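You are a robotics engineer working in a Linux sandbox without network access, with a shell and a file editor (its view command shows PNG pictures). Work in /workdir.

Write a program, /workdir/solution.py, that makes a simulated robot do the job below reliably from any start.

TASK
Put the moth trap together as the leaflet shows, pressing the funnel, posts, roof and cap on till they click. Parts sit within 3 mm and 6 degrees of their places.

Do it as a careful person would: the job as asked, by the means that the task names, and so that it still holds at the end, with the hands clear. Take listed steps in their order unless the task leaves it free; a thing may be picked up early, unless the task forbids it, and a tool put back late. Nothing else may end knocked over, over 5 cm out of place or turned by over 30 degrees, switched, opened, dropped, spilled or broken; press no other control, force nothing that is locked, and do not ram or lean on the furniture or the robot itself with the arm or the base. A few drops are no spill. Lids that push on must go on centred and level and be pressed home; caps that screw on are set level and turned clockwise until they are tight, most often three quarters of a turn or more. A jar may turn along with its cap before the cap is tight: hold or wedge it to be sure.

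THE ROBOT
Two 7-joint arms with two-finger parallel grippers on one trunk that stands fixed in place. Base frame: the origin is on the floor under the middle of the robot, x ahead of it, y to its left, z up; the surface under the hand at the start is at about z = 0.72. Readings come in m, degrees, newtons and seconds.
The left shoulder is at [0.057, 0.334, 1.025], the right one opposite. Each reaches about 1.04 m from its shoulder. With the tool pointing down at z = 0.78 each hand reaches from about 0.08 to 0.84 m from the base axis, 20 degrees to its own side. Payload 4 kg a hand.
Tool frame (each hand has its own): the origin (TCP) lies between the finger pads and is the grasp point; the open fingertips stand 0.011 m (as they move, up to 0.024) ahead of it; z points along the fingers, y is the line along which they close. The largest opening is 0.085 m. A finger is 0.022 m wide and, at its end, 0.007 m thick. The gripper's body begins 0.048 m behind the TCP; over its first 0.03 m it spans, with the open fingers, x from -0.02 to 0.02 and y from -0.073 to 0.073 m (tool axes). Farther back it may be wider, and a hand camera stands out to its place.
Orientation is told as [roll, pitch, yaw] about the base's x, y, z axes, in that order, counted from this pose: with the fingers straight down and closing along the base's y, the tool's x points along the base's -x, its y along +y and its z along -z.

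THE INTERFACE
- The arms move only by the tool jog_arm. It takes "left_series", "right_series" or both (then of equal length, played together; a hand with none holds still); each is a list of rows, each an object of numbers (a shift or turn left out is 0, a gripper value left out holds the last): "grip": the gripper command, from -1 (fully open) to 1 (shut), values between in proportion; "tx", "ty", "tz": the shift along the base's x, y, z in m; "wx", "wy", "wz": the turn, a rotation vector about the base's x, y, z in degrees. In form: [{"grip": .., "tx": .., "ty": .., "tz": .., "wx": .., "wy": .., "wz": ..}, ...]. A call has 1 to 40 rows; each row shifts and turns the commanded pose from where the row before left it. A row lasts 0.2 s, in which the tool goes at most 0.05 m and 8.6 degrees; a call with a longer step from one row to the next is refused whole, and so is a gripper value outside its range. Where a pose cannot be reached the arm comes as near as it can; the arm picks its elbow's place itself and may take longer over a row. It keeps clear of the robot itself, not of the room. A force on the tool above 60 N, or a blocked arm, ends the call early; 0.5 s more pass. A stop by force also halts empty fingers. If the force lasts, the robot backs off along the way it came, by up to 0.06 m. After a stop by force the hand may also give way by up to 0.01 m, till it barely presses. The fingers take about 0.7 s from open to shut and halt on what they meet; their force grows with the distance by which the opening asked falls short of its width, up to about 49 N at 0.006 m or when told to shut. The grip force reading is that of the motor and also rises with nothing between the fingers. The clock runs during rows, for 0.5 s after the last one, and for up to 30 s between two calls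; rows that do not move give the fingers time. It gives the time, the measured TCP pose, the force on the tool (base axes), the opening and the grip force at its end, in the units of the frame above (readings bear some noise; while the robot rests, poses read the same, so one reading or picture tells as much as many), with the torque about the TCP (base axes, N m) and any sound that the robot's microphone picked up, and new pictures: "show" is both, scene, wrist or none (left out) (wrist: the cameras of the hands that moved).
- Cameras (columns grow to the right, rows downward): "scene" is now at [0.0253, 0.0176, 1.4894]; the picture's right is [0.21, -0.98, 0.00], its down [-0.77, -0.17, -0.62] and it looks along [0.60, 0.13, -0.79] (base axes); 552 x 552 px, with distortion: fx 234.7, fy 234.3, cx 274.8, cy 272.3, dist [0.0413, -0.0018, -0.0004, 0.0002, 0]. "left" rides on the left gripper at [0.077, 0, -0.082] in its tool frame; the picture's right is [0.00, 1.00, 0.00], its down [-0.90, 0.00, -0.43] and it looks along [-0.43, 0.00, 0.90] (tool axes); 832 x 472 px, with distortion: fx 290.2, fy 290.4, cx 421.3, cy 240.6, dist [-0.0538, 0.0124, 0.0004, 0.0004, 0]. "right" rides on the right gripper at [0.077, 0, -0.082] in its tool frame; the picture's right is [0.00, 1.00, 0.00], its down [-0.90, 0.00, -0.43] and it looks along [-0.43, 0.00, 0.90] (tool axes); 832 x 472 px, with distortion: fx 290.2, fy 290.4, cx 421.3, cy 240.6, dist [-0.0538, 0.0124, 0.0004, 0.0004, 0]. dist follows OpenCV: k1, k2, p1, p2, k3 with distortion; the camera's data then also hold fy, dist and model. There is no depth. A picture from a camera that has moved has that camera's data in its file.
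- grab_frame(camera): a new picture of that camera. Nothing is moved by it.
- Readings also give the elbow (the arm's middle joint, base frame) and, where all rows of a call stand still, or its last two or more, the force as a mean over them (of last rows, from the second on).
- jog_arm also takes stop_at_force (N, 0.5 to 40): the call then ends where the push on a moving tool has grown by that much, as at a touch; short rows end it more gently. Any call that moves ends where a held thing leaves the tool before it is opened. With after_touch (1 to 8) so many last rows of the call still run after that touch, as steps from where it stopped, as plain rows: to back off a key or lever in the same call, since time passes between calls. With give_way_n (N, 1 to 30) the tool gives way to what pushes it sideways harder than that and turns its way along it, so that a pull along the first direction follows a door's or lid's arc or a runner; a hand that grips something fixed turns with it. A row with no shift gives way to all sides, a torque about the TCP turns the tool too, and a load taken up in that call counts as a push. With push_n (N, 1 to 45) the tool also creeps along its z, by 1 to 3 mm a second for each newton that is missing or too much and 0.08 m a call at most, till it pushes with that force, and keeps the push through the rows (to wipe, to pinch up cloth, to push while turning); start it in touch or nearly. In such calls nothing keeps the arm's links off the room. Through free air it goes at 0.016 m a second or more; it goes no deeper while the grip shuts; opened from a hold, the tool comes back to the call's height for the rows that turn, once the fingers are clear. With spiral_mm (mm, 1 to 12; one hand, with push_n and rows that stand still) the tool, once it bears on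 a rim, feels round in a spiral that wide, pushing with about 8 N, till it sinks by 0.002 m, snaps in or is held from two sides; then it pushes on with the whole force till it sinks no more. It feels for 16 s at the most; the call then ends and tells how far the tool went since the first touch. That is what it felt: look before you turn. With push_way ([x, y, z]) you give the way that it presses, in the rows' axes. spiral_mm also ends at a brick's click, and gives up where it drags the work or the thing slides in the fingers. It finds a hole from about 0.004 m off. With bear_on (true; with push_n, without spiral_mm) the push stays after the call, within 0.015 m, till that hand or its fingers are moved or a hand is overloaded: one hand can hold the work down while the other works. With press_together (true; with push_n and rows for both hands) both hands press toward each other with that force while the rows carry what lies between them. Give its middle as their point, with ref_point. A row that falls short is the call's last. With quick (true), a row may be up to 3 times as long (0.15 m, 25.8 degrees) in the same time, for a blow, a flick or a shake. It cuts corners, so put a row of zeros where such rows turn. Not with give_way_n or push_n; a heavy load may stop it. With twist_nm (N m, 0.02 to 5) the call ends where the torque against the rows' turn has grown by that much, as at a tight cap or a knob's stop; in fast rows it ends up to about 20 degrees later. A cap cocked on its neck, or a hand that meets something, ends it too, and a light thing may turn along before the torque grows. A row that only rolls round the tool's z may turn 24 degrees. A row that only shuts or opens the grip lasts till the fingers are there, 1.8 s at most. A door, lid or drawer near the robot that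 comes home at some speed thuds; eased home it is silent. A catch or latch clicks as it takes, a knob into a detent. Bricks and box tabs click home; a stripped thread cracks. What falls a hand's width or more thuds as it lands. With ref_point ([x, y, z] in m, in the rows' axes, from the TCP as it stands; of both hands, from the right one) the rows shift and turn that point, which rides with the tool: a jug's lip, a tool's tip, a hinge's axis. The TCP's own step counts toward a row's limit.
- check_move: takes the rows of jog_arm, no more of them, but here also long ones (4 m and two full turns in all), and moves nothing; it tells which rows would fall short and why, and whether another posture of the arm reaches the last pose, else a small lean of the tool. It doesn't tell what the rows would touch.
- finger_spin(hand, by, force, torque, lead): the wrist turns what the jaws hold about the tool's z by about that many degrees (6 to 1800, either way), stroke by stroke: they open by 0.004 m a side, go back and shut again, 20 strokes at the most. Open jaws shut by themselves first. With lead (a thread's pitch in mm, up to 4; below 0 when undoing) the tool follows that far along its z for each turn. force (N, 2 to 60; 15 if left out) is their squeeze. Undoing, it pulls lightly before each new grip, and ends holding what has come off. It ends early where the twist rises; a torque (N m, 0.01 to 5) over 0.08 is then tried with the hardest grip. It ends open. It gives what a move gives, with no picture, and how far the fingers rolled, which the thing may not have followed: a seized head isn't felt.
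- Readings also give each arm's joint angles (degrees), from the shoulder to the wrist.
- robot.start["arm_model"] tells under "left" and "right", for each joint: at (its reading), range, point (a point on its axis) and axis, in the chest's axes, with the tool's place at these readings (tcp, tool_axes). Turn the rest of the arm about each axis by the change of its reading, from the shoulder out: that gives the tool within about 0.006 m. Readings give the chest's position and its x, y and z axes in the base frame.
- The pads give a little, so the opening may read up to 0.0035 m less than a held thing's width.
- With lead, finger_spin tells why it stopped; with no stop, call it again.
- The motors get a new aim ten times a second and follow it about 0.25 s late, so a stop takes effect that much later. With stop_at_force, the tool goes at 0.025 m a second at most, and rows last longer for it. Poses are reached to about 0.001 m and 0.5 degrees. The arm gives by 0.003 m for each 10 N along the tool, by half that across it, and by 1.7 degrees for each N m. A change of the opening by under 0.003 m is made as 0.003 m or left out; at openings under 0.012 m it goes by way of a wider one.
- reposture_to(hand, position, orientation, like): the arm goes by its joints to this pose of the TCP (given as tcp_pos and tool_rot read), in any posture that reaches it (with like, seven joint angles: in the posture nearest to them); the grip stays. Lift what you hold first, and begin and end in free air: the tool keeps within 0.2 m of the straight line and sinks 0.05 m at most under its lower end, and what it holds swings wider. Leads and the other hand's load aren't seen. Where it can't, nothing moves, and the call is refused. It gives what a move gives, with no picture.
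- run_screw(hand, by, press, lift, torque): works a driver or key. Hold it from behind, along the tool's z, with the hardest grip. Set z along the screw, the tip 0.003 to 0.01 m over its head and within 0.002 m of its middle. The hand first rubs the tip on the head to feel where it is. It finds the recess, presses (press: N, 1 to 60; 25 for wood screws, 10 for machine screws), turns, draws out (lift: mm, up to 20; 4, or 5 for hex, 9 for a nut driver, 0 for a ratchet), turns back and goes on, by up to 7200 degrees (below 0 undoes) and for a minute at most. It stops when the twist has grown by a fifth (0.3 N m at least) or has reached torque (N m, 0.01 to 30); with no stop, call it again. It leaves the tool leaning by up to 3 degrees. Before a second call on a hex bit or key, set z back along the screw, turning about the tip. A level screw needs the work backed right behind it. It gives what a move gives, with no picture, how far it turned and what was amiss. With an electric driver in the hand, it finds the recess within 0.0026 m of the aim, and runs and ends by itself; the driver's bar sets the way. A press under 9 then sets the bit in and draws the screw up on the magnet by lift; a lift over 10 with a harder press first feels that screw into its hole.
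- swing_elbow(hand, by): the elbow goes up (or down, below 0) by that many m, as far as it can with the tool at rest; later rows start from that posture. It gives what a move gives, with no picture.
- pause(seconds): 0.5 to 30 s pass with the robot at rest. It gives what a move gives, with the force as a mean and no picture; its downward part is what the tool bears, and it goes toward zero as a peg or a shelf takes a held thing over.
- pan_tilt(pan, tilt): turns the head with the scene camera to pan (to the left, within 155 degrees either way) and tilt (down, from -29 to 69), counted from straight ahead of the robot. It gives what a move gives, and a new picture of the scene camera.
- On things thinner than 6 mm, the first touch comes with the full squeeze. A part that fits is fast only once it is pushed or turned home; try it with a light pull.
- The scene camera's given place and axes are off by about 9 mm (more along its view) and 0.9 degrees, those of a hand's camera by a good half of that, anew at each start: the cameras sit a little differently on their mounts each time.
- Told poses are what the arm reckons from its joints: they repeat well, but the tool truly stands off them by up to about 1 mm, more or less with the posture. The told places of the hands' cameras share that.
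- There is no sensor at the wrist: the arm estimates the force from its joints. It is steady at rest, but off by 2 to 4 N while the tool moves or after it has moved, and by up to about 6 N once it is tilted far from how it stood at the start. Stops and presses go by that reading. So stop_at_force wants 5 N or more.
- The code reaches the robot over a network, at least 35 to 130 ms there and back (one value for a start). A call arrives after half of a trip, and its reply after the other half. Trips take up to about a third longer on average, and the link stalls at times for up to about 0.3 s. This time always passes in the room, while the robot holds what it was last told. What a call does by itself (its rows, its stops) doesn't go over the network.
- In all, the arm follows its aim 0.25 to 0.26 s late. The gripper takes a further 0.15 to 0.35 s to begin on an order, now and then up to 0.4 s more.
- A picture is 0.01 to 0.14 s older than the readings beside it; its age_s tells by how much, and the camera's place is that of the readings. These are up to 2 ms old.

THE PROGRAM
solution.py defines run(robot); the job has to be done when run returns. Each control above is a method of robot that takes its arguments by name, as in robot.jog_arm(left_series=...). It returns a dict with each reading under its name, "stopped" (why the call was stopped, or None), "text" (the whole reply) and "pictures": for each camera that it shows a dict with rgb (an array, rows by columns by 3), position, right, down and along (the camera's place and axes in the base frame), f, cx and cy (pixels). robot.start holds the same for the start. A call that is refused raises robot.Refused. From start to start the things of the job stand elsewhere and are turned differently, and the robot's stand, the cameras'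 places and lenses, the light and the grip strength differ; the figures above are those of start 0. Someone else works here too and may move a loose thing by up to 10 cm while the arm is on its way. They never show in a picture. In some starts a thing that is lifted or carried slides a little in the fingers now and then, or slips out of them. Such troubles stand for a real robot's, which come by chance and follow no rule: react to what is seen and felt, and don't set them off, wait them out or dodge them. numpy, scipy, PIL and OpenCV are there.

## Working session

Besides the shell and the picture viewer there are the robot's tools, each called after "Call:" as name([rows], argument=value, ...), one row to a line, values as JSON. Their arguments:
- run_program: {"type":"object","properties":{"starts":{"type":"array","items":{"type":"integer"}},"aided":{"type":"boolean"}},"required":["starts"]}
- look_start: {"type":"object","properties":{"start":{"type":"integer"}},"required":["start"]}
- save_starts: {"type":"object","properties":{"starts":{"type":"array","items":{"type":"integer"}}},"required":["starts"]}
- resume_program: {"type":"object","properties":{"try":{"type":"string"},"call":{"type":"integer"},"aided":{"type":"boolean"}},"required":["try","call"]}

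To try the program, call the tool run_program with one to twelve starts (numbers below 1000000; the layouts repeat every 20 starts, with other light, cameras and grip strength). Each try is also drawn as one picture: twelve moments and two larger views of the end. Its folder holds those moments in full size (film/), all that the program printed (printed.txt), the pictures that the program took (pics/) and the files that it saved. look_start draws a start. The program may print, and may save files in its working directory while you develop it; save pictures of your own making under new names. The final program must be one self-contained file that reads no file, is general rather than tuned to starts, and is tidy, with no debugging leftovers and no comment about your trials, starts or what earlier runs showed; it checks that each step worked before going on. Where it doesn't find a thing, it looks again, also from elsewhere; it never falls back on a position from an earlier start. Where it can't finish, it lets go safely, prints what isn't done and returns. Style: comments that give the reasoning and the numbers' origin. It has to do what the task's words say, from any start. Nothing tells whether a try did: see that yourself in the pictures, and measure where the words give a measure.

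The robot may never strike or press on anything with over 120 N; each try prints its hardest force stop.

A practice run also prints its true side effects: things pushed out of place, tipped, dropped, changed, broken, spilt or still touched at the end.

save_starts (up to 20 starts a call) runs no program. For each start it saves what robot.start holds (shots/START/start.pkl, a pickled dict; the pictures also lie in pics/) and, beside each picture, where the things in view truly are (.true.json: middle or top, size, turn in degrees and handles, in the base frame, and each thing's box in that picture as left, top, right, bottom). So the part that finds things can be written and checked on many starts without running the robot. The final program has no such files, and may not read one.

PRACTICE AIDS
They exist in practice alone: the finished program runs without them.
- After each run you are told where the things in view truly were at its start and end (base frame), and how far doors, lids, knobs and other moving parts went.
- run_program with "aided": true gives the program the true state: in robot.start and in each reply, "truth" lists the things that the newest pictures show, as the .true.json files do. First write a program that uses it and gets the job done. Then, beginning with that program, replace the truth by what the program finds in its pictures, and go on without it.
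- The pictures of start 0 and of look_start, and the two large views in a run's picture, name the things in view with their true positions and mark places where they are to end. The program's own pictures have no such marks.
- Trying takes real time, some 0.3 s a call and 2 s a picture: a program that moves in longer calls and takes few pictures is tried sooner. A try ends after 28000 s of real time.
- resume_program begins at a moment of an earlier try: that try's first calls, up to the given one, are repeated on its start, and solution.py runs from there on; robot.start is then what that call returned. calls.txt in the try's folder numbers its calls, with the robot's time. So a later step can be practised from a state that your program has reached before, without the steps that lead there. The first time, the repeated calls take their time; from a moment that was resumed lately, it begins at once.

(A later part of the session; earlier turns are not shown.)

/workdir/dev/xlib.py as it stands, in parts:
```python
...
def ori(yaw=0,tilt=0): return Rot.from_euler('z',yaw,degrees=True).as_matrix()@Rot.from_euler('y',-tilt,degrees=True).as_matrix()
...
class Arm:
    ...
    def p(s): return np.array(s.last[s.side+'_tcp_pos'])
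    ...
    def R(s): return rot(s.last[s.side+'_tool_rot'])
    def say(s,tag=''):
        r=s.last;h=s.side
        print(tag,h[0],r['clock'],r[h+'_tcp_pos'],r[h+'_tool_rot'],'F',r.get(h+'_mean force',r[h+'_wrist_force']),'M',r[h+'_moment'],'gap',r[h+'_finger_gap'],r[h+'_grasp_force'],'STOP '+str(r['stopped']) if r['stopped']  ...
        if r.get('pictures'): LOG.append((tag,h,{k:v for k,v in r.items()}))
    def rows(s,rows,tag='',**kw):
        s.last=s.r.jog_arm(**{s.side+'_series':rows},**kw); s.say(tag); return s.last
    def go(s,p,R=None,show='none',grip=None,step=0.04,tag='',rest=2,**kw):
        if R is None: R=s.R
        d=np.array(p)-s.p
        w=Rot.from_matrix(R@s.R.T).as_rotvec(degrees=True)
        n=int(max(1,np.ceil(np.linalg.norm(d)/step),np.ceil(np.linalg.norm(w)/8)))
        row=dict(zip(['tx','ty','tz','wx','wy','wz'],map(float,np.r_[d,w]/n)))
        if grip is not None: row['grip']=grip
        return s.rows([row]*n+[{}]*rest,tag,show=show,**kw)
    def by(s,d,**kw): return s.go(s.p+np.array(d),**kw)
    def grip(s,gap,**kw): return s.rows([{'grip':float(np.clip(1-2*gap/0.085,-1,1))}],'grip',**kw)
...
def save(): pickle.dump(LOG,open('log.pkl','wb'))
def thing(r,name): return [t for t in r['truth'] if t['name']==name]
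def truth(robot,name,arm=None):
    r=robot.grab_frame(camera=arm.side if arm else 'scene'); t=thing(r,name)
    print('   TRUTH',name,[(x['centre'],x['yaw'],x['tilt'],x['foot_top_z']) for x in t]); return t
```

Call:
resume_program(try="runs/005_start3", call=4, aided=true)

```text
start 3: the program ran to its end; ended at 29 s after 20 calls; force stops 0; side effects: none; picture: runs/006_start3/film.png
truly, at the start (base frame, m): trap bucket middle [0.428, -0.123, 0.77], turned 108.0 degrees; lure cage middle [0.664, -0.001, 0.756], turned 171.0 degrees; trap funnel middle [0.567, 0.153, 0.754], turned 93.0 degrees; trap post middle [0.43, -0.298, 0.758], turned -74.0 degrees; trap post middle [0.444, -0.347, 0.758], turned -74.0 degrees; trap post middle [0.457, -0.395, 0.758], turned -74.0 degrees; trap roof middle [0.676, -0.326, 0.733], turned -90.0 degrees; cage cap middle [0.425, 0.016, 0.728], turned -180.0 degrees; post rack middle [0.444, -0.347, 0.73], turned -74.0 degrees; cage stand middle [0.54, 0.28, 0.733], turned -90.0 degrees
truly, at the end (base frame, m): trap bucket middle [0.428, -0.123, 0.77], turned 108.0 degrees; lure cage middle [0.664, -0.001, 0.756], turned 171.0 degrees; trap funnel middle [0.567, 0.154, 0.754], turned 102.0 degrees; trap post middle [0.43, -0.298, 0.758], turned -74.0 degrees; trap post middle [0.444, -0.347, 0.758], turned -74.0 degrees; trap post middle [0.457, -0.395, 0.758], turned -74.0 degrees; trap roof middle [0.676, -0.326, 0.733], turned -90.0 degrees; cage cap middle [0.425, 0.016, 0.728], turned -180.0 degrees; cage stand middle [0.54, 0.28, 0.733], turned -90.0 degrees; post rack middle [0.444, -0.347, 0.73], turned -74.0 degrees
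lift l 10.2 [0.599, 0.1039, 0.8075] [-0.5, 0.0, 32.9] F [-1.51, -2.37, -4.68] M [0.31, -0.19, -0.15] gap 0.0171 53.8  
   TRUTH trap funnel [([0.567, 0.153, 0.76], 93.0, 0, [0.726, 0.794])]
lift l 11.6 [0.5993, 0.1039, 0.8131] [-0.5, 0.0, 32.9] F [-1.34, -1.99, -3.44] M [0.18, -0.09, -0.04] gap 0.0171 54.0  
   TRUTH trap funnel [([0.567, 0.153, 0.765], 93.0, 0, [0.731, 0.8])]
lift l 13.0 [0.5991, 0.1038, 0.8195] [-0.5, 0.0, 32.9] F [0.32, -3.76, -3.25] M [0.41, 0.11, -0.14] gap 0.0171 53.8  
   TRUTH trap funnel [([0.567, 0.153, 0.772], 93.0, 0, [0.737, 0.806])]
lift l 14.3 [0.599, 0.1038, 0.8258] [-0.4, 0.0, 32.9] F [-1.56, -2.63, -1.27] M [0.31, -0.2, -0.11] gap 0.0 42.9 STOP stopped in row 3 (left hand): the held thing left the tool; the commanded pose is now the measured one stopped in row 3 (left hand): the held thing left the tool; the commanded pose is now the measured one
   TRUTH trap funnel [([0.567, 0.154, 0.754], 102.0, 0, [0.72, 0.788])]
lift l 15.8 [0.5988, 0.1043, 0.8316] [-0.4, 0.0, 32.9] F [-1.33, -2.68, -1.22] M [0.38, -0.14, -0.1] gap 0.0 42.7  
   TRUTH trap funnel [([0.567, 0.154, 0.754], 102.0, 0, [0.72, 0.788])]
 l 18.6 [0.5988, 0.1043, 0.8315] [-0.4, 0.0, 32.9] F [-1.35, -2.6, -1.35] M [0.37, -0.15, -0.1] gap 0.0 43.5  
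   TRUTH trap funnel [([0.567, 0.154, 0.754], 102.0, 0, [0.72, 0.788])]
 l 21.4 [0.5988, 0.1043, 0.8315] [-0.4, 0.0, 32.9] F [-1.33, -2.59, -1.36] M [0.38, -0.15, -0.1] gap 0.0 43.0  
   TRUTH trap funnel [([0.567, 0.154, 0.754], 102.0, 0, [0.72, 0.788])]
 l 24.1 [0.5988, 0.1043, 0.8315] [-0.4, 0.0, 32.9] F [-1.35, -2.59, -1.37] M [0.38, -0.15, -0.09] gap 0.0 43.1  
   TRUTH trap funnel [([0.567, 0.154, 0.754], 102.0, 0, [0.72, 0.788])]
lift l 26.7 [0.5989, 0.1039, 0.9018] [-0.4, 0.0, 32.9] F [-0.26, -3.34, -2.21] M [0.51, -0.03, -0.14] gap 0.0 42.9  
   TRUTH trap funnel [([0.567, 0.154, 0.754], 102.0, 0, [0.72, 0.788])]
lift l 29.0 [0.499, 0.1037, 0.902] [-0.4, 0.0, 32.9] F [-0.47, -1.57, -2.38] M [0.22, -0.08, -0.09] gap 0.0 43.0  
   TRUTH trap funnel [([0.567, 0.154, 0.754], 102.0, 0, [0.72, 0.788])]
```

```bash
cd /workdir; cat > dev/e3.py <<'E'
def run(robot):
    L=Arm(robot,'left');R=Arm(robot,'right')
    R.go([0.35,-0.5,1.0])
    b=thing(robot.start,'trap bucket')[0]['centre']
    for attempt in range(3):
        f=truth(robot,'trap funnel',L)[0]
        c=np.array(f['centre'])
        opts=[(((f['yaw']+90+120*k+s+180)%360-180),f['yaw']+90+120*k) for k in range(3) for s in (90,-90)]
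        yaw,a=min(opts,key=lambda o:abs(o[0]-15)); print(yaw,a)
        off=0.059*np.array([np.cos(np.radians(a)),np.sin(np.radians(a)),0])
        L.go([*(c+off)[:2],0.86],ori(yaw),grip=0.1,tag='pre')
        L.go([*(c+off)[:2],0.801],ori(yaw),stop_at_force=8,tag='at')
        L.grip(0)
        r=L.by([0,0,0.10],show='wrist',tag='lifted',step=0.015); truth(robot,'trap funnel',L)
        if r['left_finger_gap']>0.01: break
        L.go([*L.p[:2],0.9],grip=0.1)
    else: return
    L.go([*(b+off)[:2],0.91],ori(yaw),show='both',tag='over');t=truth(robot,'trap funnel',L)[0]
    L.by([*(np.array(b)-t['centre'])[:2],0]);truth(robot,'trap funnel',L)
    L.by([0,0,-0.06],stop_at_force=6,show='both',tag='down');truth(robot,'trap funnel',L);truth(robot,'trap bucket')
    L.grip(0.04);truth(robot,'trap funnel',L)
    L.by([0,0,0.04],grip=-1)
    L.go([b[0],b[1],0.92],ori(yaw+30),show='wrist',tag='ctr')
    L.by([0,0,-0.08],stop_at_force=6,show='wrist',tag='touch');truth(robot,'trap funnel',L)
    for F in (10,20,30,45):
        L.rows([{}]*8,'push%d'%F,push_n=F);truth(robot,'trap funnel',L)
    L.by([0,0,0.08],show='both',tag='after')
    L.go([0.45,0.3,1.0],ori(0))
    save()
E
cat dev/xlib.py dev/e3.py > solution.py
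```

```text
(no output)
```

Call:
run_program(starts=[3], aided=true)

```text
start 3: the program ran to its end; ended at 41 s after 30 calls; force stops 0; side effects: none; picture: runs/007_start3/film.png
truly, at the start (base frame, m): trap bucket middle [0.428, -0.123, 0.77], turned 108.0 degrees; lure cage middle [0.664, -0.001, 0.756], turned 171.0 degrees; trap funnel middle [0.567, 0.153, 0.754], turned 93.0 degrees; trap post middle [0.43, -0.298, 0.758], turned -74.0 degrees; trap post middle [0.444, -0.347, 0.758], turned -74.0 degrees; trap post middle [0.457, -0.395, 0.758], turned -74.0 degrees; trap roof middle [0.676, -0.326, 0.733], turned -90.0 degrees; cage cap middle [0.425, 0.016, 0.728], turned -180.0 degrees; post rack middle [0.444, -0.347, 0.73], turned -74.0 degrees; cage stand middle [0.54, 0.28, 0.733], turned -90.0 degrees
truly, at the end (base frame, m): trap bucket middle [0.429, -0.123, 0.77], turned 108.0 degrees; lure cage middle [0.664, -0.001, 0.756], turned 171.0 degrees; trap funnel middle [0.429, -0.123, 0.845], turned 94.0 degrees; trap post middle [0.43, -0.298, 0.758], turned -74.0 degrees; trap post middle [0.444, -0.347, 0.758], turned -74.0 degrees; trap post middle [0.457, -0.395, 0.758], turned -74.0 degrees; trap roof middle [0.676, -0.326, 0.733], turned -90.0 degrees; cage cap middle [0.425, 0.016, 0.728], turned -180.0 degrees; cage stand middle [0.54, 0.28, 0.733], turned -90.0 degrees; post rack middle [0.444, -0.347, 0.73], turned -74.0 degrees
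, -0.1717, 0.8939] [-0.2, -0.2, 33.1] F [-0.5, -2.7, -1.4] M [0.36, 0.01, -0.01] gap 0.0171 54.0 STOP stopped in row 1 (left hand): the force on the tool changed by as much as was asked; the commanded pose now lies on the row's line, as far along as the tool got stopped in row 1 (left hand): the force on the tool changed by as much as was asked; the commanded pose now lies on the row's line, as far along as the tool got
   TRUTH trap funnel [([0.429, -0.123, 0.846], 94.0, 0, [0.812, 0.88])]
   TRUTH trap bucket [([0.428, -0.123, 0.77], 108.0, 0, [0.72, 0.82])]
grip l 19.8 [0.4613, -0.1717, 0.8939] [-0.1, -0.2, 33.1] F [-0.44, -2.66, -1.1] M [0.4, 0.04, -0.01] gap 0.0403 0.0  
   TRUTH trap funnel [([0.429, -0.123, 0.846], 94.0, 0, [0.812, 0.88])]
 l 21.4 [0.4607, -0.1715, 0.9335] [-0.3, -0.2, 33.1] F [-1.06, -2.19, -1.18] M [0.38, -0.01, 0.01] gap 0.0851 0.1  
ctr l 23.3 [0.4281, -0.1233, 0.9202] [0.3, 0.0, 62.9] F [-0.68, -2.34, -1.24] M [0.29, 0.04, -0.04] gap 0.0851 0.0  
touch l 26.2 [0.4287, -0.1238, 0.8768] [0.2, 0.0, 62.9] F [-1.8, -2.4, 1.4] M [0.37, -0.19, 0.0] gap 0.0851 0.2 STOP stopped in row 2 (left hand): the force on the tool changed by as much as was asked; the commanded pose now lies on the row's line, as far along as the tool got stopped in row 2 (left hand): the force on the tool changed by as much as was asked; the commanded pose now lies on the row's line, as far along as the tool got
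   TRUTH trap funnel [([0.429, -0.123, 0.846], 94.0, 0, [0.812, 0.88])]
push10 l 28.6 [0.4288, -0.124, 0.8764] [0.1, 0.1, 62.9] F [-1.52, -1.98, 8.5] M [0.45, -0.02, -0.01] gap 0.0858 0.7  
   TRUTH trap funnel [([0.429, -0.123, 0.846], 94.0, 0, [0.812, 0.88])]
push20 l 31.0 [0.4289, -0.1242, 0.8763] [0.1, 0.2, 62.9] F [-3.43, 0.84, 18.81] M [0.56, 0.12, -0.02] gap 0.0858 1.5  
   TRUTH trap funnel [([0.429, -0.123, 0.846], 94.0, 0, [0.812, 0.88])]
push30 l 33.4 [0.4287, -0.1245, 0.8762] [0.0, 0.3, 62.9] F [-5.55, 3.85, 28.88] M [0.67, 0.27, 0.0] gap 0.0858 2.0  
   TRUTH trap funnel [([0.429, -0.123, 0.846], 94.0, 0, [0.812, 0.88])]
push45 l 35.8 [0.4293, -0.1247, 0.875] [0.2, 0.3, 62.9] F [-7.69, 8.09, 42.68] M [0.8, 0.6, -0.04] gap 0.0861 2.8  heard: snap
   TRUTH trap funnel [([0.429, -0.123, 0.845], 93.0, 0, [0.811, 0.879])]
after l 37.4 [0.4281, -0.1232, 0.9241] [0.2, -0.1, 62.8] F [0.29, -2.24, -1.25] M [0.37, 0.06, -0.01] gap 0.0851 0.1  
 l 40.6 [0.45, 0.3007, 1.0003] [0.1, 0.0, 0.1] F [-0.6, -2.31, -1.74] M [0.41, -0.05, -0.03] gap 0.0851 0.1
```

```bash
cd /workdir; head -22 runs/007_start3/printed.txt | cut -c1-200; tail -1 runs/007_start3/calls.txt
```

```text
 r 2.2 [0.3496, -0.5001, 1.0003] [0.1, -0.1, -0.1] F [0.93, 0.42, 0.22] M [-0.16, -0.03, 0.24] gap 0.0851 0.1  
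   TRUTH trap funnel [([0.567, 0.153, 0.754], 93.0, 0, [0.72, 0.788])]
33.0 303.0
pre l 4.8 [0.5987, 0.1036, 0.86] [0.0, -0.1, 33.0] F [0.2, -2.35, -1.85] M [0.16, 0.11, -0.02] gap 0.0381 0.0  
at l 8.2 [0.5987, 0.1032, 0.8015] [0.0, -0.1, 33.0] F [0.14, -2.97, -0.9] M [0.37, 0.01, 0.02] gap 0.0381 0.0  
grip l 9.7 [0.5987, 0.1032, 0.8017] [0.0, -0.1, 33.0] F [-0.06, -2.93, -0.92] M [0.31, -0.17, 0.0] gap 0.0171 53.6  
lifted l 12.1 [0.5996, 0.1036, 0.9018] [0.0, 0.3, 33.0] F [-0.18, -2.6, -1.68] M [0.31, -0.05, -0.06] gap 0.0171 53.6  
   TRUTH trap funnel [([0.567, 0.153, 0.854], 93.0, 0, [0.819, 0.889])]
over l 14.9 [0.4596, -0.1732, 0.9098] [-0.2, -0.2, 33.0] F [-1.62, -3.61, -2.86] M [0.51, -0.22, -0.01] gap 0.0171 53.4  
   TRUTH trap funnel [([0.427, -0.124, 0.862], 93.0, 0, [0.827, 0.896])]
 l 16.4 [0.4612, -0.1716, 0.9092] [-0.2, -0.2, 33.1] F [-2.12, -4.13, -3.49] M [0.4, -0.43, -0.06] gap 0.0171 53.4  
   TRUTH trap funnel [([0.429, -0.123, 0.862], 93.0, 0, [0.828, 0.896])]
down l 18.3 [0.4613, -0.1717, 0.8939] [-0.2, -0.2, 33.1] F [-0.5, -2.7, -1.4] M [0.36, 0.01, -0.01] gap 0.0171 54.0 STOP stopped in row 1 (left hand): the force on the tool changed by as much as was a
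   TRUTH trap funnel [([0.429, -0.123, 0.846], 94.0, 0, [0.812, 0.88])]
   TRUTH trap bucket [([0.428, -0.123, 0.77], 108.0, 0, [0.72, 0.82])]
grip l 19.8 [0.4613, -0.1717, 0.8939] [-0.1, -0.2, 33.1] F [-0.44, -2.66, -1.1] M [0.4, 0.04, -0.01] gap 0.0403 0.0  
   TRUTH trap funnel [([0.429, -0.123, 0.846], 94.0, 0, [0.812, 0.88])]
 l 21.4 [0.4607, -0.1715, 0.9335] [-0.3, -0.2, 33.1] F [-1.06, -2.19, -1.18] M [0.38, -0.01, 0.01] gap 0.0851 0.1  
ctr l 23.3 [0.4281, -0.1233, 0.9202] [0.3, 0.0, 62.9] F [-0.68, -2.34, -1.24] M [0.29, 0.04, -0.04] gap 0.0851 0.0  
touch l 26.2 [0.4287, -0.1238, 0.8768] [0.2, 0.0, 62.9] F [-1.8, -2.4, 1.4] M [0.37, -0.19, 0.0] gap 0.0851 0.2 STOP stopped in row 2 (left hand): the force on the tool changed by as much as was asked
   TRUTH trap funnel [([0.429, -0.123, 0.846], 94.0, 0, [0.812, 0.88])]
push10 l 28.6 [0.4288, -0.124, 0.8764] [0.1, 0.1, 62.9] F [-1.52, -1.98, 8.5] M [0.45, -0.02, -0.01] gap 0.0858 0.7  
30 40.6 s jog_arm
```

```bash
cd /workdir; sed -i "s/'STOP '+str(r\['stopped'\]) if r\['stopped'\] else '',extra(r))/extra(r).replace('; the commanded pose now lies on the row\\\\'s line, as far along as the tool got','').replace('the force on the tool changed by as much as was asked','force'))/" dev/xlib.py; cat > dev/e5.py <<'E'
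def run(robot):
    L=Arm(robot,'left');R=Arm(robot,'right')
    print(robot.start.keys())
    f=np.array([0.429,-0.123,0]); P=[[0.43,-0.298],[0.444,-0.347],[0.457,-0.395]]
    for k in range(3):
        a=np.radians(183.5+120*k); s=f+0.059*np.array([np.cos(a),np.sin(a),0])
        R.go([*R.p[:2],0.98])
        R.go([*P[k],0.98],ori(-74),grip=0.2)
        R.go([*P[k],0.85],ori(-74),show='wrist',tag='pre')
        R.go([*P[k],0.779],ori(-74),stop_at_force=8,show='wrist',tag='at')
        R.grip(0,show='wrist')
        r=R.by([0,0,0.19],step=0.02,show='wrist',tag='lifted')
        if r['right_finger_gap']<0.005: return
        R.go([*s[:2],0.96],ori(-74))
        R.go([*s[:2],0.936],ori(-74),show='wrist',tag='over');truth(robot,'trap post',R)
        R.by([0,0,-0.025],stop_at_force=6,show='wrist',tag='down');truth(robot,'trap post',R)
        if k==0:
          for F in (10,20,30,45):
            r=R.rows([{}]*8,'push%d'%F,push_n=F)
            if 'heard' in r['text']: break
        else:
            r=R.rows([{}]*8,'spiral',push_n=40,spiral_mm=4)
        truth(robot,'trap post',R)
        R.grip(0.03)
        R.by([0,0,0.06],show='wrist');truth(robot,'trap post',R);truth(robot,'trap funnel',R)
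    save()
E
cat dev/xlib.py dev/e5.py > solution.py
```

```text
(no output)
```

Call:
resume_program(try="runs/007_start3", call=30, aided=true)

```text
start 3: the program ran to its end; ended at 152 s after 53 calls; force stops 0; side effects: none; picture: runs/008_start3/film.png
truly, at the start (base frame, m): trap bucket middle [0.428, -0.123, 0.77], turned 108.0 degrees; lure cage middle [0.664, -0.001, 0.756], turned 171.0 degrees; trap funnel middle [0.567, 0.153, 0.754], turned 93.0 degrees; trap post middle [0.43, -0.298, 0.758], turned -74.0 degrees; trap post middle [0.444, -0.347, 0.758], turned -74.0 degrees; trap post middle [0.457, -0.395, 0.758], turned -74.0 degrees; trap roof middle [0.676, -0.326, 0.733], turned -90.0 degrees; cage cap middle [0.425, 0.016, 0.728], turned -180.0 degrees; post rack middle [0.444, -0.347, 0.73], turned -74.0 degrees; cage stand middle [0.54, 0.28, 0.733], turned -90.0 degrees
truly, at the end (base frame, m): trap bucket middle [0.443, -0.111, 0.77], turned 98.0 degrees; lure cage middle [0.664, -0.001, 0.756], turned 171.0 degrees; trap funnel middle [0.443, -0.111, 0.845], turned 83.0 degrees; trap post middle [0.384, -0.103, 0.897], turned -85.0 degrees; trap post middle [0.466, -0.165, 0.898], turned -118.0 degrees; trap post middle [0.458, -0.066, 0.896], turned -114.0 degrees; trap roof middle [0.676, -0.326, 0.733], turned -90.0 degrees; cage cap middle [0.425, 0.016, 0.728], turned -180.0 degrees; cage stand middle [0.54, 0.28, 0.733], turned -90.0 degrees; post rack middle [0.443, -0.347, 0.73], turned -74.0 degrees
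97], -86.0, 0, [0.867, 0.928]), ([0.462, -0.172, 0.898], -92.0, 0, [0.868, 0.929]), ([0.457, -0.395, 0.758], -74.0, 0, [0.727, 0.788])]
   TRUTH trap funnel [([0.441, -0.117, 0.845], 82.0, 0, [0.811, 0.879])]
 r 111.9 [0.4596, -0.1724, 0.9804] [0.3, 0.2, -73.8] F [-0.07, -0.25, -0.06] M [-0.01, -0.03, 0.22] gap 0.0301 0.1 
 r 114.1 [0.4568, -0.3952, 0.9799] [-0.1, -0.1, -74.2] F [0.26, 0.88, 0.87] M [-0.15, 0.11, 0.26] gap 0.0339 0.1 
pre r 115.9 [0.4571, -0.3948, 0.8494] [-0.1, -0.1, -74.2] F [0.26, -0.17, 1.32] M [0.03, -0.1, 0.2] gap 0.0339 0.1 
at r 119.8 [0.4574, -0.395, 0.7791] [-0.2, -0.1, -73.8] F [1.07, 0.93, 1.16] M [0.03, 0.1, 0.36] gap 0.0339 0.1 
grip r 121.3 [0.4574, -0.395, 0.7792] [-0.2, -0.1, -73.8] F [1.02, 0.93, 1.05] M [0.02, 0.11, 0.34] gap 0.0129 53.6 
lifted r 124.3 [0.4575, -0.3949, 0.9697] [0.1, -0.1, -73.8] F [-0.09, 0.97, -0.54] M [-0.13, -0.11, 0.18] gap 0.0129 53.2 
 r 127.2 [0.4561, -0.0701, 0.9592] [0.0, 0.4, -73.9] F [0.47, 0.04, 1.57] M [0.17, -0.1, 0.13] gap 0.0129 53.8 
over r 128.4 [0.4546, -0.0704, 0.9362] [-0.2, -0.1, -73.8] F [1.08, 0.97, 1.71] M [-0.07, 0.14, 0.36] gap 0.0129 53.6 
   TRUTH trap post [([0.384, -0.111, 0.897], -84.0, 0, [0.867, 0.928]), ([0.467, -0.171, 0.898], -142.0, 0, [0.868, 0.929]), ([0.455, -0.07, 0.915], -110.0, 0, [0.885, 0.946])]
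down r 130.6 [0.4551, -0.0702, 0.9163] [-0.2, -0.1, -73.8] F [-0.4, 1.6, 3.0] M [-0.18, -0.02, 0.19] gap 0.0129 53.5 stopped in row 2 (right hand): force
   TRUTH trap post [([0.384, -0.111, 0.897], -84.0, 0, [0.867, 0.928]), ([0.467, -0.171, 0.898], -142.0, 0, [0.868, 0.929]), ([0.455, -0.07, 0.896], -110.0, 0, [0.865, 0.926])]
spiral r 148.0 [0.4583, -0.0648, 0.9147] [-1.4, -0.5, -73.8] F [-0.19, 0.31, 11.12] M [0.05, -0.08, 0.42] gap 0.0129 54.2 the right tool went since the first touch: [0.0033, 0.0054, -0.0016]
   TRUTH trap post [([0.384, -0.103, 0.897], -85.0, 0, [0.867, 0.928]), ([0.466, -0.165, 0.898], -118.0, 0, [0.868, 0.929]), ([0.458, -0.065, 0.896], -114.0, 1, [0.865, 0.926])]
grip r 149.8 [0.4586, -0.0655, 0.9148] [-1.4, -0.7, -73.7] F [-0.77, 0.12, 0.96] M [-0.11, -0.11, 0.19] gap 0.0301 0.1 
 r 151.2 [0.4592, -0.0661, 0.9715] [-1.4, -0.7, -73.7] F [0.26, 1.2, 0.47] M [-0.33, 0.05, 0.17] gap 0.0301 0.0 
   TRUTH trap post [([0.384, -0.103, 0.897], -85.0, 0, [0.867, 0.928]), ([0.466, -0.165, 0.898], -118.0, 0, [0.868, 0.929]), ([0.457, -0.066, 0.896], -114.0, 1, [0.865, 0.926])]
   TRUTH trap funnel [([0.443, -0.111, 0.845], 83.0, 0, [0.811, 0.879])]
```

```bash
cd /workdir; cat runs/008_start3/printed.txt | grep -v -E "^ r|^pre"| cut -c1-300; tail -1 runs/008_start3/calls.txt
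```

```text
dict_keys(['stopped', 'text', 'clock', 'left_tcp_pos', 'left_tool_rot', 'left_wrist_force', 'left_mean force', 'left_moment', 'left_finger_gap', 'left_grasp_force', 'left_joint angles', 'left_elbow', 'right_tcp_pos', 'right_tool_rot', 'right_wrist_force', 'right_mean force', 'right_moment', 'right_f
at r 50.6 [0.4293, -0.2979, 0.7795] [0.0, 0.0, -73.9] F [1.16, 0.31, 2.5] M [-0.08, 0.23, 0.26] gap 0.0339 0.1 
grip r 52.1 [0.4294, -0.298, 0.7796] [0.1, 0.0, -73.9] F [1.14, 0.31, 2.65] M [-0.08, 0.2, 0.25] gap 0.0129 53.9 
lifted r 55.2 [0.4295, -0.2977, 0.9694] [0.1, 0.0, -73.9] F [-0.35, 0.55, -0.58] M [-0.02, 0.05, 0.18] gap 0.0129 53.5 
over r 58.5 [0.3699, -0.1267, 0.9358] [0.2, 0.0, -74.1] F [0.8, 0.25, 0.81] M [0.08, -0.04, 0.35] gap 0.0129 53.5 
   TRUTH trap post [([0.37, -0.127, 0.914], -75.0, 1, [0.884, 0.945]), ([0.443, -0.347, 0.758], -74.0, 0, [0.727, 0.788]), ([0.457, -0.395, 0.758], -74.0, 0, [0.727, 0.788])]
down r 60.3 [0.3699, -0.1267, 0.9198] [0.2, 0.0, -74.1] F [0.2, 1.5, 2.6] M [-0.27, -0.04, 0.32] gap 0.0129 53.5 stopped in row 1 (right hand): force
   TRUTH trap post [([0.37, -0.127, 0.898], -75.0, 0, [0.868, 0.929]), ([0.443, -0.347, 0.758], -74.0, 0, [0.727, 0.788]), ([0.457, -0.395, 0.758], -74.0, 0, [0.727, 0.788])]
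push10 r 62.7 [0.37, -0.1262, 0.9197] [0.2, -0.1, -74.1] F [-0.93, 0.7, 9.33] M [-0.29, 0.01, 0.33] gap 0.0129 54.2 
push20 r 65.0 [0.37, -0.1257, 0.9196] [0.2, -0.3, -74.1] F [-2.48, -0.85, 19.05] M [-0.42, 0.05, 0.33] gap 0.0129 53.6 
push30 r 67.2 [0.3698, -0.1259, 0.9184] [0.2, -0.2, -74.1] F [-3.79, -3.24, 28.86] M [-0.18, 0.23, 0.3] gap 0.0129 53.6 heard: snap
   TRUTH trap post [([0.37, -0.127, 0.897], -75.0, 0, [0.867, 0.928]), ([0.443, -0.347, 0.758], -74.0, 0, [0.727, 0.788]), ([0.457, -0.395, 0.758], -74.0, 0, [0.727, 0.788])]
grip r 69.0 [0.3705, -0.1261, 0.9184] [0.1, -0.2, -74.0] F [0.17, -0.12, 2.07] M [0.1, 0.1, 0.25] gap 0.0304 0.1 
   TRUTH trap post [([0.371, -0.127, 0.897], -75.0, 0, [0.867, 0.928]), ([0.443, -0.347, 0.758], -74.0, 0, [0.727, 0.788]), ([0.457, -0.395, 0.758], -74.0, 0, [0.727, 0.788])]
   TRUTH trap funnel [([0.43, -0.123, 0.845], 93.0, 0, [0.811, 0.879])]
at r 80.0 [0.4434, -0.3463, 0.7796] [-0.1, -0.4, -74.0] F [-0.26, 0.09, 1.22] M [0.08, -0.17, 0.22] gap 0.0343 0.1 
grip r 81.4 [0.4435, -0.3464, 0.7797] [-0.1, -0.4, -74.0] F [-0.26, 0.06, 1.22] M [0.05, -0.18, 0.23] gap 0.0129 53.5 
lifted r 84.5 [0.4437, -0.3466, 0.9693] [-0.1, -0.4, -74.0] F [-0.11, -0.22, 0.54] M [0.11, 0.02, 0.26] gap 0.0129 53.6 
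over r 87.8 [0.462, -0.172, 0.936] [0.4, 0.3, -74.1] F [0.23, 0.21, 1.43] M [0.1, -0.04, 0.33] gap 0.0129 53.6 
   TRUTH trap post [([0.371, -0.127, 0.897], -75.0, 0, [0.867, 0.928]), ([0.462, -0.172, 0.915], -93.0, 1, [0.884, 0.945]), ([0.457, -0.395, 0.758], -74.0, 0, [0.727, 0.788])]
down r 89.6 [0.4616, -0.1723, 0.9198] [0.3, 0.2, -74.1] F [0.5, 0.3, 3.5] M [0.09, 0.14, 0.32] gap 0.0129 54.0 stopped in row 1 (right hand): force
   TRUTH trap post [([0.37, -0.127, 0.897], -75.0, 0, [0.867, 0.928]), ([0.462, -0.172, 0.898], -93.0, 1, [0.868, 0.929]), ([0.457, -0.395, 0.758], -74.0, 0, [0.727, 0.788])]
spiral r 107.0 [0.4615, -0.1721, 0.9197] [0.7, 0.0, -73.8] F [0.18, -0.07, 9.03] M [0.2, -0.04, 0.53] gap 0.0129 53.5 the right tool went since the first touch: [-0.0003, 0.0, 0.0]
   TRUTH trap post [([0.382, -0.109, 0.897], -86.0, 0, [0.867, 0.928]), ([0.462, -0.172, 0.898], -92.0, 1, [0.868, 0.929]), ([0.457, -0.395, 0.758], -74.0, 0, [0.727, 0.788])]
grip r 108.9 [0.4618, -0.1722, 0.9198] [0.8, 0.0, -73.8] F [0.0, -0.04, 0.99] M [0.2, -0.12, 0.54] gap 0.0301 0.1 
   TRUTH trap post [([0.382, -0.109, 0.897], -86.0, 0, [0.867, 0.928]), ([0.462, -0.172, 0.898], -92.0, 0, [0.868, 0.929]), ([0.457, -0.395, 0.758], -74.0, 0, [0.727, 0.788])]
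   TRUTH trap funnel [([0.441, -0.117, 0.845], 82.0, 0, [0.811, 0.879])]
at r 119.8 [0.4574, -0.395, 0.7791] [-0.2, -0.1, -73.8] F [1.07, 0.93, 1.16] M [0.03, 0.1, 0.36] gap 0.0339 0.1 
grip r 121.3 [0.4574, -0.395, 0.7792] [-0.2, -0.1, -73.8] F [1.02, 0.93, 1.05] M [0.02, 0.11, 0.34] gap 0.0129 53.6 
lifted r 124.3 [0.4575, -0.3949, 0.9697] [0.1, -0.1, -73.8] F [-0.09, 0.97, -0.54] M [-0.13, -0.11, 0.18] gap 0.0129 53.2 
over r 128.4 [0.4546, -0.0704, 0.9362] [-0.2, -0.1, -73.8] F [1.08, 0.97, 1.71] M [-0.07, 0.14, 0.36] gap 0.0129 53.6 
   TRUTH trap post [([0.384, -0.111, 0.897], -84.0, 0, [0.867, 0.928]), ([0.467, -0.171, 0.898], -142.0, 0, [0.868, 0.929]), ([0.455, -0.07, 0.915], -110.0, 0, [0.885, 0.946])]
down r 130.6 [0.4551, -0.0702, 0.9163] [-0.2, -0.1, -73.8] F [-0.4, 1.6, 3.0] M [-0.18, -0.02, 0.19] gap 0.0129 53.5 stopped in row 2 (right hand): force
   TRUTH trap post [([0.384, -0.111, 0.897], -84.0, 0, [0.867, 0.928]), ([0.467, -0.171, 0.898], -142.0, 0, [0.868, 0.929]), ([0.455, -0.07, 0.896], -110.0, 0, [0.865, 0.926])]
spiral r 148.0 [0.4583, -0.0648, 0.9147] [-1.4, -0.5, -73.8] F [-0.19, 0.31, 11.12] M [0.05, -0.08, 0.42] gap 0.0129 54.2 the right tool went since the first touch: [0.0033, 0.0054, -0.0016]
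   TRUTH trap post [([0.384, -0.103, 0.897], -85.0, 0, [0.867, 0.928]), ([0.466, -0.165, 0.898], -118.0, 0, [0.868, 0.929]), ([0.458, -0.065, 0.896], -114.0, 1, [0.865, 0.926])]
grip r 149.8 [0.4586, -0.0655, 0.9148] [-1.4, -0.7, -73.7] F [-0.77, 0.12, 0.96] M [-0.11, -0.11, 0.19] gap 0.0301 0.1 
   TRUTH trap post [([0.384, -0.103, 0.897], -85.0, 0, [0.867, 0.928]), ([0.466, -0.165, 0.898], -118.0, 0, [0.868, 0.929]), ([0.457, -0.066, 0.896], -114.0, 1, [0.865, 0.926])]
   TRUTH trap funnel [([0.443, -0.111, 0.845], 83.0, 0, [0.811, 0.879])]
83 151.6 s grab_frame
```

```bash
cd /workdir
cat > dev/e6.py <<'E'
def push(A,Fs=(10,20,30,45)):
    for F in Fs:
        r=A.rows([{}]*8,'push%d'%F,push_n=F)
        if 'heard' in r['text']: break
def run(robot):
    L=Arm(robot,'left');R=Arm(robot,'right')
    f=np.array([0.4293,-0.123,0]); P=[[0.43,-0.298],[0.444,-0.347],[0.457,-0.395]]
    for k in range(1,3):
        a=np.radians(183.5+120*k); s=f+0.059*np.array([np.cos(a),np.sin(a),0])+[0.0015*(k-1),0,0]
        R.go([*R.p[:2],0.98])
        R.go([*P[k],0.98],ori(-74),grip=0.2)
        R.go([*P[k],0.779],ori(-74),step=0.03)
        R.grip(0)
        r=R.by([0,0,0.19],step=0.02,tag='lifted')
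        if r['right_finger_gap']<0.005: return
        R.go([*s[:2],0.96],ori(-74))
        R.go([*s[:2],0.936],ori(-74),tag='over')
        R.by([0,0,-0.025],stop_at_force=6,tag='down')
        push(R,(25,40))
        R.grip(0.03)
        R.by([0,0,0.06]);truth(robot,'trap post',R);f=np.array(truth(robot,'trap funnel',R)[0]['centre'])
    R.go([*f[:2],1.0],ori(0),show='wrist',tag='posts')
    R.go([*f[:2],0.97],ori(-60),show='wrist',tag='posts')
    R.go([0.676,-0.326,0.95],ori(0),grip=-0.6)
    R.go([0.676,-0.326,0.77],ori(0),step=0.03,show='wrist')
    R.go([0.676,-0.326,0.7505],ori(0),stop_at_force=8,show='wrist',tag='at')
    R.grip(0,show='wrist')
    r=R.by([0,0,0.22],step=0.02,tag='lifted',show='wrist');t=truth(robot,'trap roof',R)[0]
    if r['right_finger_gap']<0.005: return
    dy=(93.5-t['yaw']+60)%120-60
    R.go([*f[:2],0.98],ori(dy));t=truth(robot,'trap roof',R)[0]
    R.go([*f[:2],0.965],ori(dy),tag='over',show='both');t=truth(robot,'trap roof',R)[0]
    R.by([0,0,-0.03],stop_at_force=6,tag='down',show='wrist');t=truth(robot,'trap roof',R)[0]
    push(R);t=truth(robot,'trap roof',R)[0]
    R.grip(0.07);R.by([0,0,0.06],show='wrist',tag='roof on');t=truth(robot,'trap roof',R)[0];c=t['centre'];top=t['foot_top_z'][1]
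    R.go([0.35,-0.5,1.05],ori(0))
    L.go([0.664,-0.001,0.95],ori(0),grip=-0.4)
    L.go([0.664,-0.001,0.793],ori(0),step=0.03,show='wrist',tag='at')
    L.grip(0,show='wrist')
    r=L.by([0,0,0.26],step=0.02,tag='lifted',show='wrist');t=truth(robot,'lure cage',L)[0]
    if r['left_finger_gap']<0.005: return
    L.go([*c[:2],1.05],ori(0))
    L.go([*c[:2],top+0.073+0.005],ori(0),show='wrist',tag='over');t=truth(robot,'lure cage',L)[0]
    L.by([0,0,-0.07],stop_at_force=6,tag='down',show='wrist');t=truth(robot,'lure cage',L)[0]
    L.grip(0.06);L.by([0,0,0.07],show='wrist',tag='cage in');t=truth(robot,'lure cage',L)[0];c=t['centre'];top=t['foot_top_z'][1]
    L.go([0.425,0.1,1.03],ori(0))
    L.go([0.425,0.1,0.85],ori(90))
    L.go([0.425,0.016,0.80],ori(90),show='wrist')
    L.go([0.425,0.016,0.746],ori(90),stop_at_force=6,show='wrist',tag='at')
    L.grip(0,show='wrist')
    r=L.by([0,0.08,0.1],step=0.02,tag='lifted',show='wrist');t=truth(robot,'cage cap',L)[0]
    if r['left_finger_gap']<0.005: return
    L.go([*L.p[:2],1.03],ori(0))
    L.go([*c[:2],1.03],ori(0))
    L.go([*c[:2],top+0.026+0.005],ori(0),show='wrist',tag='over');t=truth(robot,'cage cap',L)[0]
    L.by([0,0,-0.03],stop_at_force=6,tag='down',show='wrist');t=truth(robot,'cage cap',L)[0]
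    push(L);t=truth(robot,'cage cap',L)[0]
    L.grip(0.06);L.by([0,0,0.07],show='both',tag='cap on');t=truth(robot,'cage cap',L)[0];truth(robot,'lure cage',L)
    L.go([0.45,0.3,1.05],ori(0))
    save()
E
cat dev/xlib.py dev/e6.py > solution.py; sed -n 44,52p runs/008_start3/calls.txt
```

```text
44 67.2 s jog_arm
45 67.3 s grab_frame
46 69.0 s jog_arm
47 70.4 s jog_arm
48 70.6 s grab_frame
49 70.8 s grab_frame
50 72.0 s jog_arm
51 74.2 s jog_arm
52 76.1 s jog_arm
```

Call:
resume_program(try="runs/008_start3", call=49, aided=true)

```text
start 3: the program ran to its end; ended at 227 s after 87 calls; force stops 0; side effects: trap funnel is still touched; picture: runs/009_start3/film.png
truly, at the start (base frame, m): trap bucket middle [0.428, -0.123, 0.77], turned 108.0 degrees; lure cage middle [0.664, -0.001, 0.756], turned 171.0 degrees; trap funnel middle [0.567, 0.153, 0.754], turned 93.0 degrees; trap post middle [0.43, -0.298, 0.758], turned -74.0 degrees; trap post middle [0.444, -0.347, 0.758], turned -74.0 degrees; trap post middle [0.457, -0.395, 0.758], turned -74.0 degrees; trap roof middle [0.676, -0.326, 0.733], turned -90.0 degrees; cage cap middle [0.425, 0.016, 0.728], turned -180.0 degrees; post rack middle [0.444, -0.347, 0.73], turned -74.0 degrees; cage stand middle [0.54, 0.28, 0.733], turned -90.0 degrees
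truly, at the end (base frame, m): trap bucket middle [0.348, -0.501, 0.984], turned 165.0 degrees; lure cage middle [0.639, 0.045, 0.736], turned -13.0 degrees; trap funnel middle [0.349, -0.501, 1.06], turned 151.0 degrees; trap post middle [0.321, -0.552, 1.112], turned -34.0 degrees; trap post middle [0.409, -0.5, 1.111], turned -18.0 degrees; trap post middle [0.488, 0.096, 0.727], turned 29.0 degrees; trap roof middle [0.676, -0.328, 0.733], turned -91.0 degrees; cage cap middle [0.738, -0.044, 0.728], turned -40.0 degrees; cage stand middle [0.54, 0.28, 0.733], turned -90.0 degrees; post rack middle [0.443, -0.347, 0.73], turned -74.0 degrees
[0.39, -0.11, -0.09] gap 0.0598 0.0 
 l 189.7 [0.425, 0.0994, 0.8496] [0.1, -0.1, 89.8] F [-0.87, -2.14, -1.21] M [0.25, -0.05, 0.04] gap 0.0598 0.0 
 l 191.3 [0.4249, 0.0164, 0.8004] [0.1, -0.1, 89.8] F [-1.2, -2.88, -1.93] M [0.28, -0.19, 0.12] gap 0.0598 0.0 
at l 194.6 [0.4253, 0.0162, 0.7455] [0.1, 0.2, 90.1] F [-0.09, -1.92, -0.13] M [0.15, 0.07, 0.01] gap 0.0598 0.0 
grip l 196.5 [0.4252, 0.0161, 0.7459] [0.1, 0.2, 90.1] F [-0.26, -1.63, -0.58] M [0.12, 0.03, -0.05] gap 0.0367 52.7 
lifted l 198.9 [0.4251, 0.0957, 0.8461] [0.1, 0.2, 90.1] F [-0.62, -3.05, -0.05] M [0.38, -0.16, -0.02] gap 0.0367 53.0 
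   TRUTH cage cap [([0.425, 0.096, 0.828], -180.0, 0, [0.82, 0.836])]
 l 202.5 [0.4255, 0.0959, 1.0301] [-0.1, 0.1, 0.1] F [-0.33, -2.08, -1.58] M [0.39, 0.02, -0.13] gap 0.0367 52.3 
 l 205.4 [0.6516, 0.0262, 1.0292] [-0.1, 0.0, 0.2] F [-2.0, -2.0, -3.1] M [0.25, -0.22, -0.07] gap 0.0367 52.2 left hand out of reach, approached as far as the arm can: row 7 (row 7: joint 4 at its end (1 is at the shoulder); short by 0.026 m and 0.0 degrees)
over l 208.1 [0.6767, 0.0174, 0.7897] [0.0, 0.0, 0.1] F [-0.58, -2.41, -1.88] M [0.17, -0.06, -0.03] gap 0.0364 50.1 
   TRUTH cage cap [([0.677, 0.017, 0.773], 101.0, 0, [0.765, 0.781])]
down l 209.9 [0.6777, 0.0169, 0.7789] [-0.1, -0.3, 0.1] F [-0.5, -2.8, 0.1] M [0.39, -0.02, 0.02] gap 0.0364 50.2 stopped in row 1 (left hand): force
   TRUTH cage cap [([0.678, 0.017, 0.762], 101.0, 1, [0.754, 0.77])]
push10 l 212.3 [0.6781, 0.0161, 0.7788] [0.2, -0.8, -0.2] F [-1.34, -1.83, 8.19] M [0.43, -0.06, 0.06] gap 0.0364 50.0 
push20 l 214.5 [0.6795, 0.0151, 0.7777] [0.2, -1.1, -0.2] F [-3.73, -1.8, 17.61] M [0.78, -0.16, 0.15] gap 0.0364 50.4 
push30 l 216.8 [0.6807, 0.0142, 0.7763] [0.5, -1.4, 0.1] F [-8.13, -1.67, 28.05] M [1.12, -0.28, 0.24] gap 0.0367 50.7 
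push45 l 219.5 [0.6827, 0.0153, 0.7759] [0.9, -1.6, 0.5] F [-9.48, 1.67, 42.98] M [1.47, 0.24, 0.25] gap 0.0367 51.4 
   TRUTH cage cap [([0.683, 0.016, 0.76], 104.0, 9, [0.749, 0.772])]
grip l 222.0 [0.6834, 0.0149, 0.7758] [1.0, -1.6, 0.5] F [-0.31, -3.22, 0.1] M [0.42, 0.09, 0.05] gap 0.0605 0.0 
cap on l 223.5 [0.6771, 0.0168, 0.8082] [0.0, -0.1, 0.0] F [-0.78, -2.29, -0.38] M [0.12, -0.04, 0.02] gap 0.0605 0.0 
   TRUTH cage cap [([0.738, -0.044, 0.728], -40.0, 180, [0.72, 0.736])]
   TRUTH lure cage [([0.639, 0.045, 0.736], -13.0, 85, [0.709, 0.763])]
 l 227.0 [0.4496, 0.2998, 1.0491] [0.0, 0.0, 0.0] F [0.0, -2.87, -1.07] M [0.64, 0.06, 0.05] gap 0.0605 0.0
```

```bash
cd /workdir; cat runs/009_start3/printed.txt | grep -v -E "^ [rl] |^pre"| cut -c1-200 | head -45; tail -1 runs/009_start3/calls.txt
```

```text
grip r 78.3 [0.4437, -0.347, 0.7787] [-0.1, -0.1, -73.6] F [-0.33, 0.4, 1.21] M [0.09, -0.06, 0.19] gap 0.0129 53.3 
lifted r 81.4 [0.4446, -0.3468, 0.9689] [-0.1, -0.1, -73.6] F [0.27, 0.94, 0.29] M [-0.05, 0.05, 0.39] gap 0.0129 53.8 
over r 84.7 [0.4624, -0.1721, 0.9361] [-0.1, -0.1, -74.1] F [-0.04, 0.12, 0.85] M [-0.02, -0.09, 0.37] gap 0.0129 53.4 
down r 86.3 [0.4627, -0.172, 0.9192] [-0.1, -0.1, -74.1] F [0.8, 0.2, 2.6] M [-0.03, 0.01, 0.36] gap 0.0129 53.5 stopped in row 1 (right hand): force
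push25 r 88.6 [0.463, -0.1718, 0.9188] [0.1, -0.4, -74.1] F [-2.1, -2.64, 22.47] M [-0.17, 0.0, 0.48] gap 0.0129 53.3 
push40 r 90.8 [0.4632, -0.1717, 0.9167] [0.3, -0.3, -74.0] F [-4.04, -4.33, 37.77] M [-0.13, 0.22, 0.4] gap 0.0129 53.6 heard: snap
grip r 93.0 [0.4643, -0.1718, 0.9165] [0.3, -0.3, -74.0] F [0.24, -0.42, 1.47] M [-0.01, -0.07, 0.2] gap 0.0304 0.0 
   TRUTH trap post [([0.372, -0.128, 0.897], -90.0, 0, [0.867, 0.928]), ([0.464, -0.172, 0.897], -74.0, 0, [0.867, 0.928]), ([0.457, -0.395, 0.758], -74.0, 0, [0.727, 0.788])]
   TRUTH trap funnel [([0.431, -0.123, 0.845], 95.0, 0, [0.811, 0.879])]
grip r 102.1 [0.4566, -0.3941, 0.7792] [0.1, 0.1, -74.1] F [0.49, 0.15, 0.98] M [0.06, 0.06, 0.33] gap 0.0129 53.5 
lifted r 105.1 [0.4565, -0.3943, 0.9691] [0.1, 0.1, -74.1] F [-0.75, 0.96, 0.04] M [0.0, -0.08, 0.18] gap 0.0129 53.6 
over r 109.2 [0.4588, -0.07, 0.9363] [0.0, 0.1, -74.1] F [0.43, 1.69, 0.91] M [-0.3, -0.03, 0.35] gap 0.0129 53.4 
down r 110.5 [0.4589, -0.0696, 0.9303] [0.0, 0.1, -74.1] F [1.0, 0.8, 2.6] M [-0.14, -0.03, 0.31] gap 0.0129 54.1 stopped in row 1 (right hand): force
push25 r 112.7 [0.4595, -0.0684, 0.9305] [0.4, 0.0, -74.0] F [-1.4, -1.19, 21.84] M [-0.08, 0.18, 0.44] gap 0.0129 54.0 
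push40 r 115.0 [0.46, -0.0654, 0.9275] [0.7, -0.1, -73.8] F [-3.64, -0.32, 36.84] M [0.29, 0.15, 0.29] gap 0.0129 53.5 
grip r 116.9 [0.4601, -0.0656, 0.9276] [0.7, -0.1, -73.8] F [0.25, -0.3, 1.32] M [0.1, -0.01, 0.16] gap 0.0304 0.0 heard: thud
   TRUTH trap post [([0.375, -0.127, 0.897], -89.0, 0, [0.867, 0.928]), ([0.468, -0.169, 0.897], -73.0, 0, [0.867, 0.928]), ([0.488, 0.096, 0.727], 29.0, 90, [0.72, 0.733])]
   TRUTH trap funnel [([0.434, -0.121, 0.845], 96.0, 0, [0.811, 0.879])]
posts r 121.7 [0.4342, -0.1205, 0.9999] [0.1, -0.1, -0.1] F [0.6, 0.49, 0.46] M [0.08, 0.25, 0.37] gap 0.0304 0.0 
posts r 124.4 [0.4341, -0.121, 0.9713] [-0.2, 0.0, -59.8] F [-0.59, 0.93, 0.45] M [-0.05, -0.13, 0.3] gap 0.0304 0.0 
at r 131.2 [0.6763, -0.326, 0.7503] [0.1, -0.2, 0.0] F [0.32, 0.4, 2.81] M [0.02, -0.13, 0.24] gap 0.0683 0.0 
grip r 133.4 [0.6765, -0.3259, 0.7507] [0.1, -0.2, 0.0] F [0.5, 0.26, 3.05] M [-0.05, 0.02, 0.21] gap 0.0441 53.4 
lifted r 134.8 [0.6758, -0.3258, 0.8364] [0.1, -0.3, 0.0] F [0.6, -0.2, -0.5] M [-0.09, 0.13, 0.15] gap 0.0315 1.3 stopped in row 5 (right hand): the held thing left the tool; the commanded pose is no
   TRUTH trap roof [([0.676, -0.328, 0.733], -91.0, 0, [0.72, 0.745])]
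   TRUTH trap roof [([0.676, -0.328, 0.733], -91.0, 0, [0.72, 0.745])]
over r 139.2 [0.434, -0.1213, 0.9653] [-0.2, -0.2, -55.6] F [0.52, 1.13, 1.51] M [-0.13, -0.09, 0.45] gap 0.0 43.3 
   TRUTH trap roof [([0.676, -0.328, 0.733], -91.0, 0, [0.72, 0.745])]
down r 141.6 [0.4339, -0.1214, 0.9352] [-0.2, -0.1, -55.6] F [-0.23, 0.63, 1.78] M [-0.11, -0.09, 0.25] gap 0.0 43.7 
   TRUTH trap roof [([0.676, -0.328, 0.733], -91.0, 0, [0.72, 0.745])]
push10 r 144.0 [0.4341, -0.1212, 0.9199] [-0.2, -0.1, -55.6] F [0.44, 0.23, 1.98] M [-0.09, 0.18, 0.21] gap 0.0 43.6 
push20 r 146.2 [0.434, -0.1213, 0.8864] [-0.3, -0.1, -55.6] F [0.45, 0.68, 1.74] M [0.08, -0.18, 0.28] gap 0.0 43.0 
push30 r 148.5 [0.4343, -0.1215, 0.8388] [-0.2, -0.2, -55.6] F [0.28, 0.68, 1.52] M [-0.08, -0.3, 0.29] gap 0.0 43.0 
push45 r 150.7 [0.4357, -0.1216, 0.83] [0.4, -1.2, -55.3] F [-2.25, -4.25, 30.58] M [-0.22, -0.17, 0.49] gap 0.0 42.8 
   TRUTH trap roof [([0.676, -0.328, 0.733], -91.0, 0, [0.72, 0.745])]
grip r 157.4 [0.4368, -0.1209, 0.8345] [0.1, -1.0, -55.0] F [-0.82, -0.25, 9.52] M [-0.06, 0.12, 0.37] gap 0.0136 0.1 
roof on r 159.3 [0.4342, -0.1213, 0.8693] [-0.1, -0.2, -55.5] F [0.36, 0.38, -2.57] M [-0.11, 0.08, 0.22] gap 0.0136 0.1 
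   TRUTH trap roof [([0.676, -0.328, 0.733], -91.0, 0, [0.72, 0.745])]
at l 168.2 [0.6644, -0.0006, 0.7928] [-0.2, 0.1, 0.1] F [-0.7, -3.14, -1.4] M [0.46, -0.08, 0.0] gap 0.0592 0.2 
grip l 170.2 [0.6646, -0.0008, 0.7931] [-0.2, 0.1, 0.1] F [-0.66, -3.48, -0.88] M [0.45, -0.09, 0.01] gap 0.0343 52.8 
lifted l 173.5 [0.663, -0.0004, 0.9797] [-0.4, -0.2, 0.1] F [-0.3, -1.5, -2.2] M [0.23, -0.14, -0.07] gap 0.0343 52.6 left hand out of reach, approached as far as the arm can: row 11 (row 11: joint 4 
   TRUTH lure cage [([0.662, 0.0, 0.942], 171.0, 0, [0.906, 0.979])]
over l 175.7 [0.6615, -0.0118, 0.9753] [-0.5, -0.8, 0.1] F [-1.1, -3.5, -1.7] M [0.45, -0.12, 0.01] gap 0.0343 52.4 left hand out of reach, approached as far as the arm can: row 1 (row 1: joint 4 at i
   TRUTH lure cage [([0.662, -0.012, 0.939], 171.0, 1, [0.903, 0.975])]
down l 179.7 [0.6616, -0.0117, 0.9058] [-0.5, -0.8, 0.1] F [0.17, -1.91, -2.06] M [0.26, 0.0, 0.15] gap 0.0343 53.2 
   TRUTH lure cage [([0.661, -0.012, 0.869], 171.0, 1, [0.832, 0.905])]
136 227.0 s jog_arm
```

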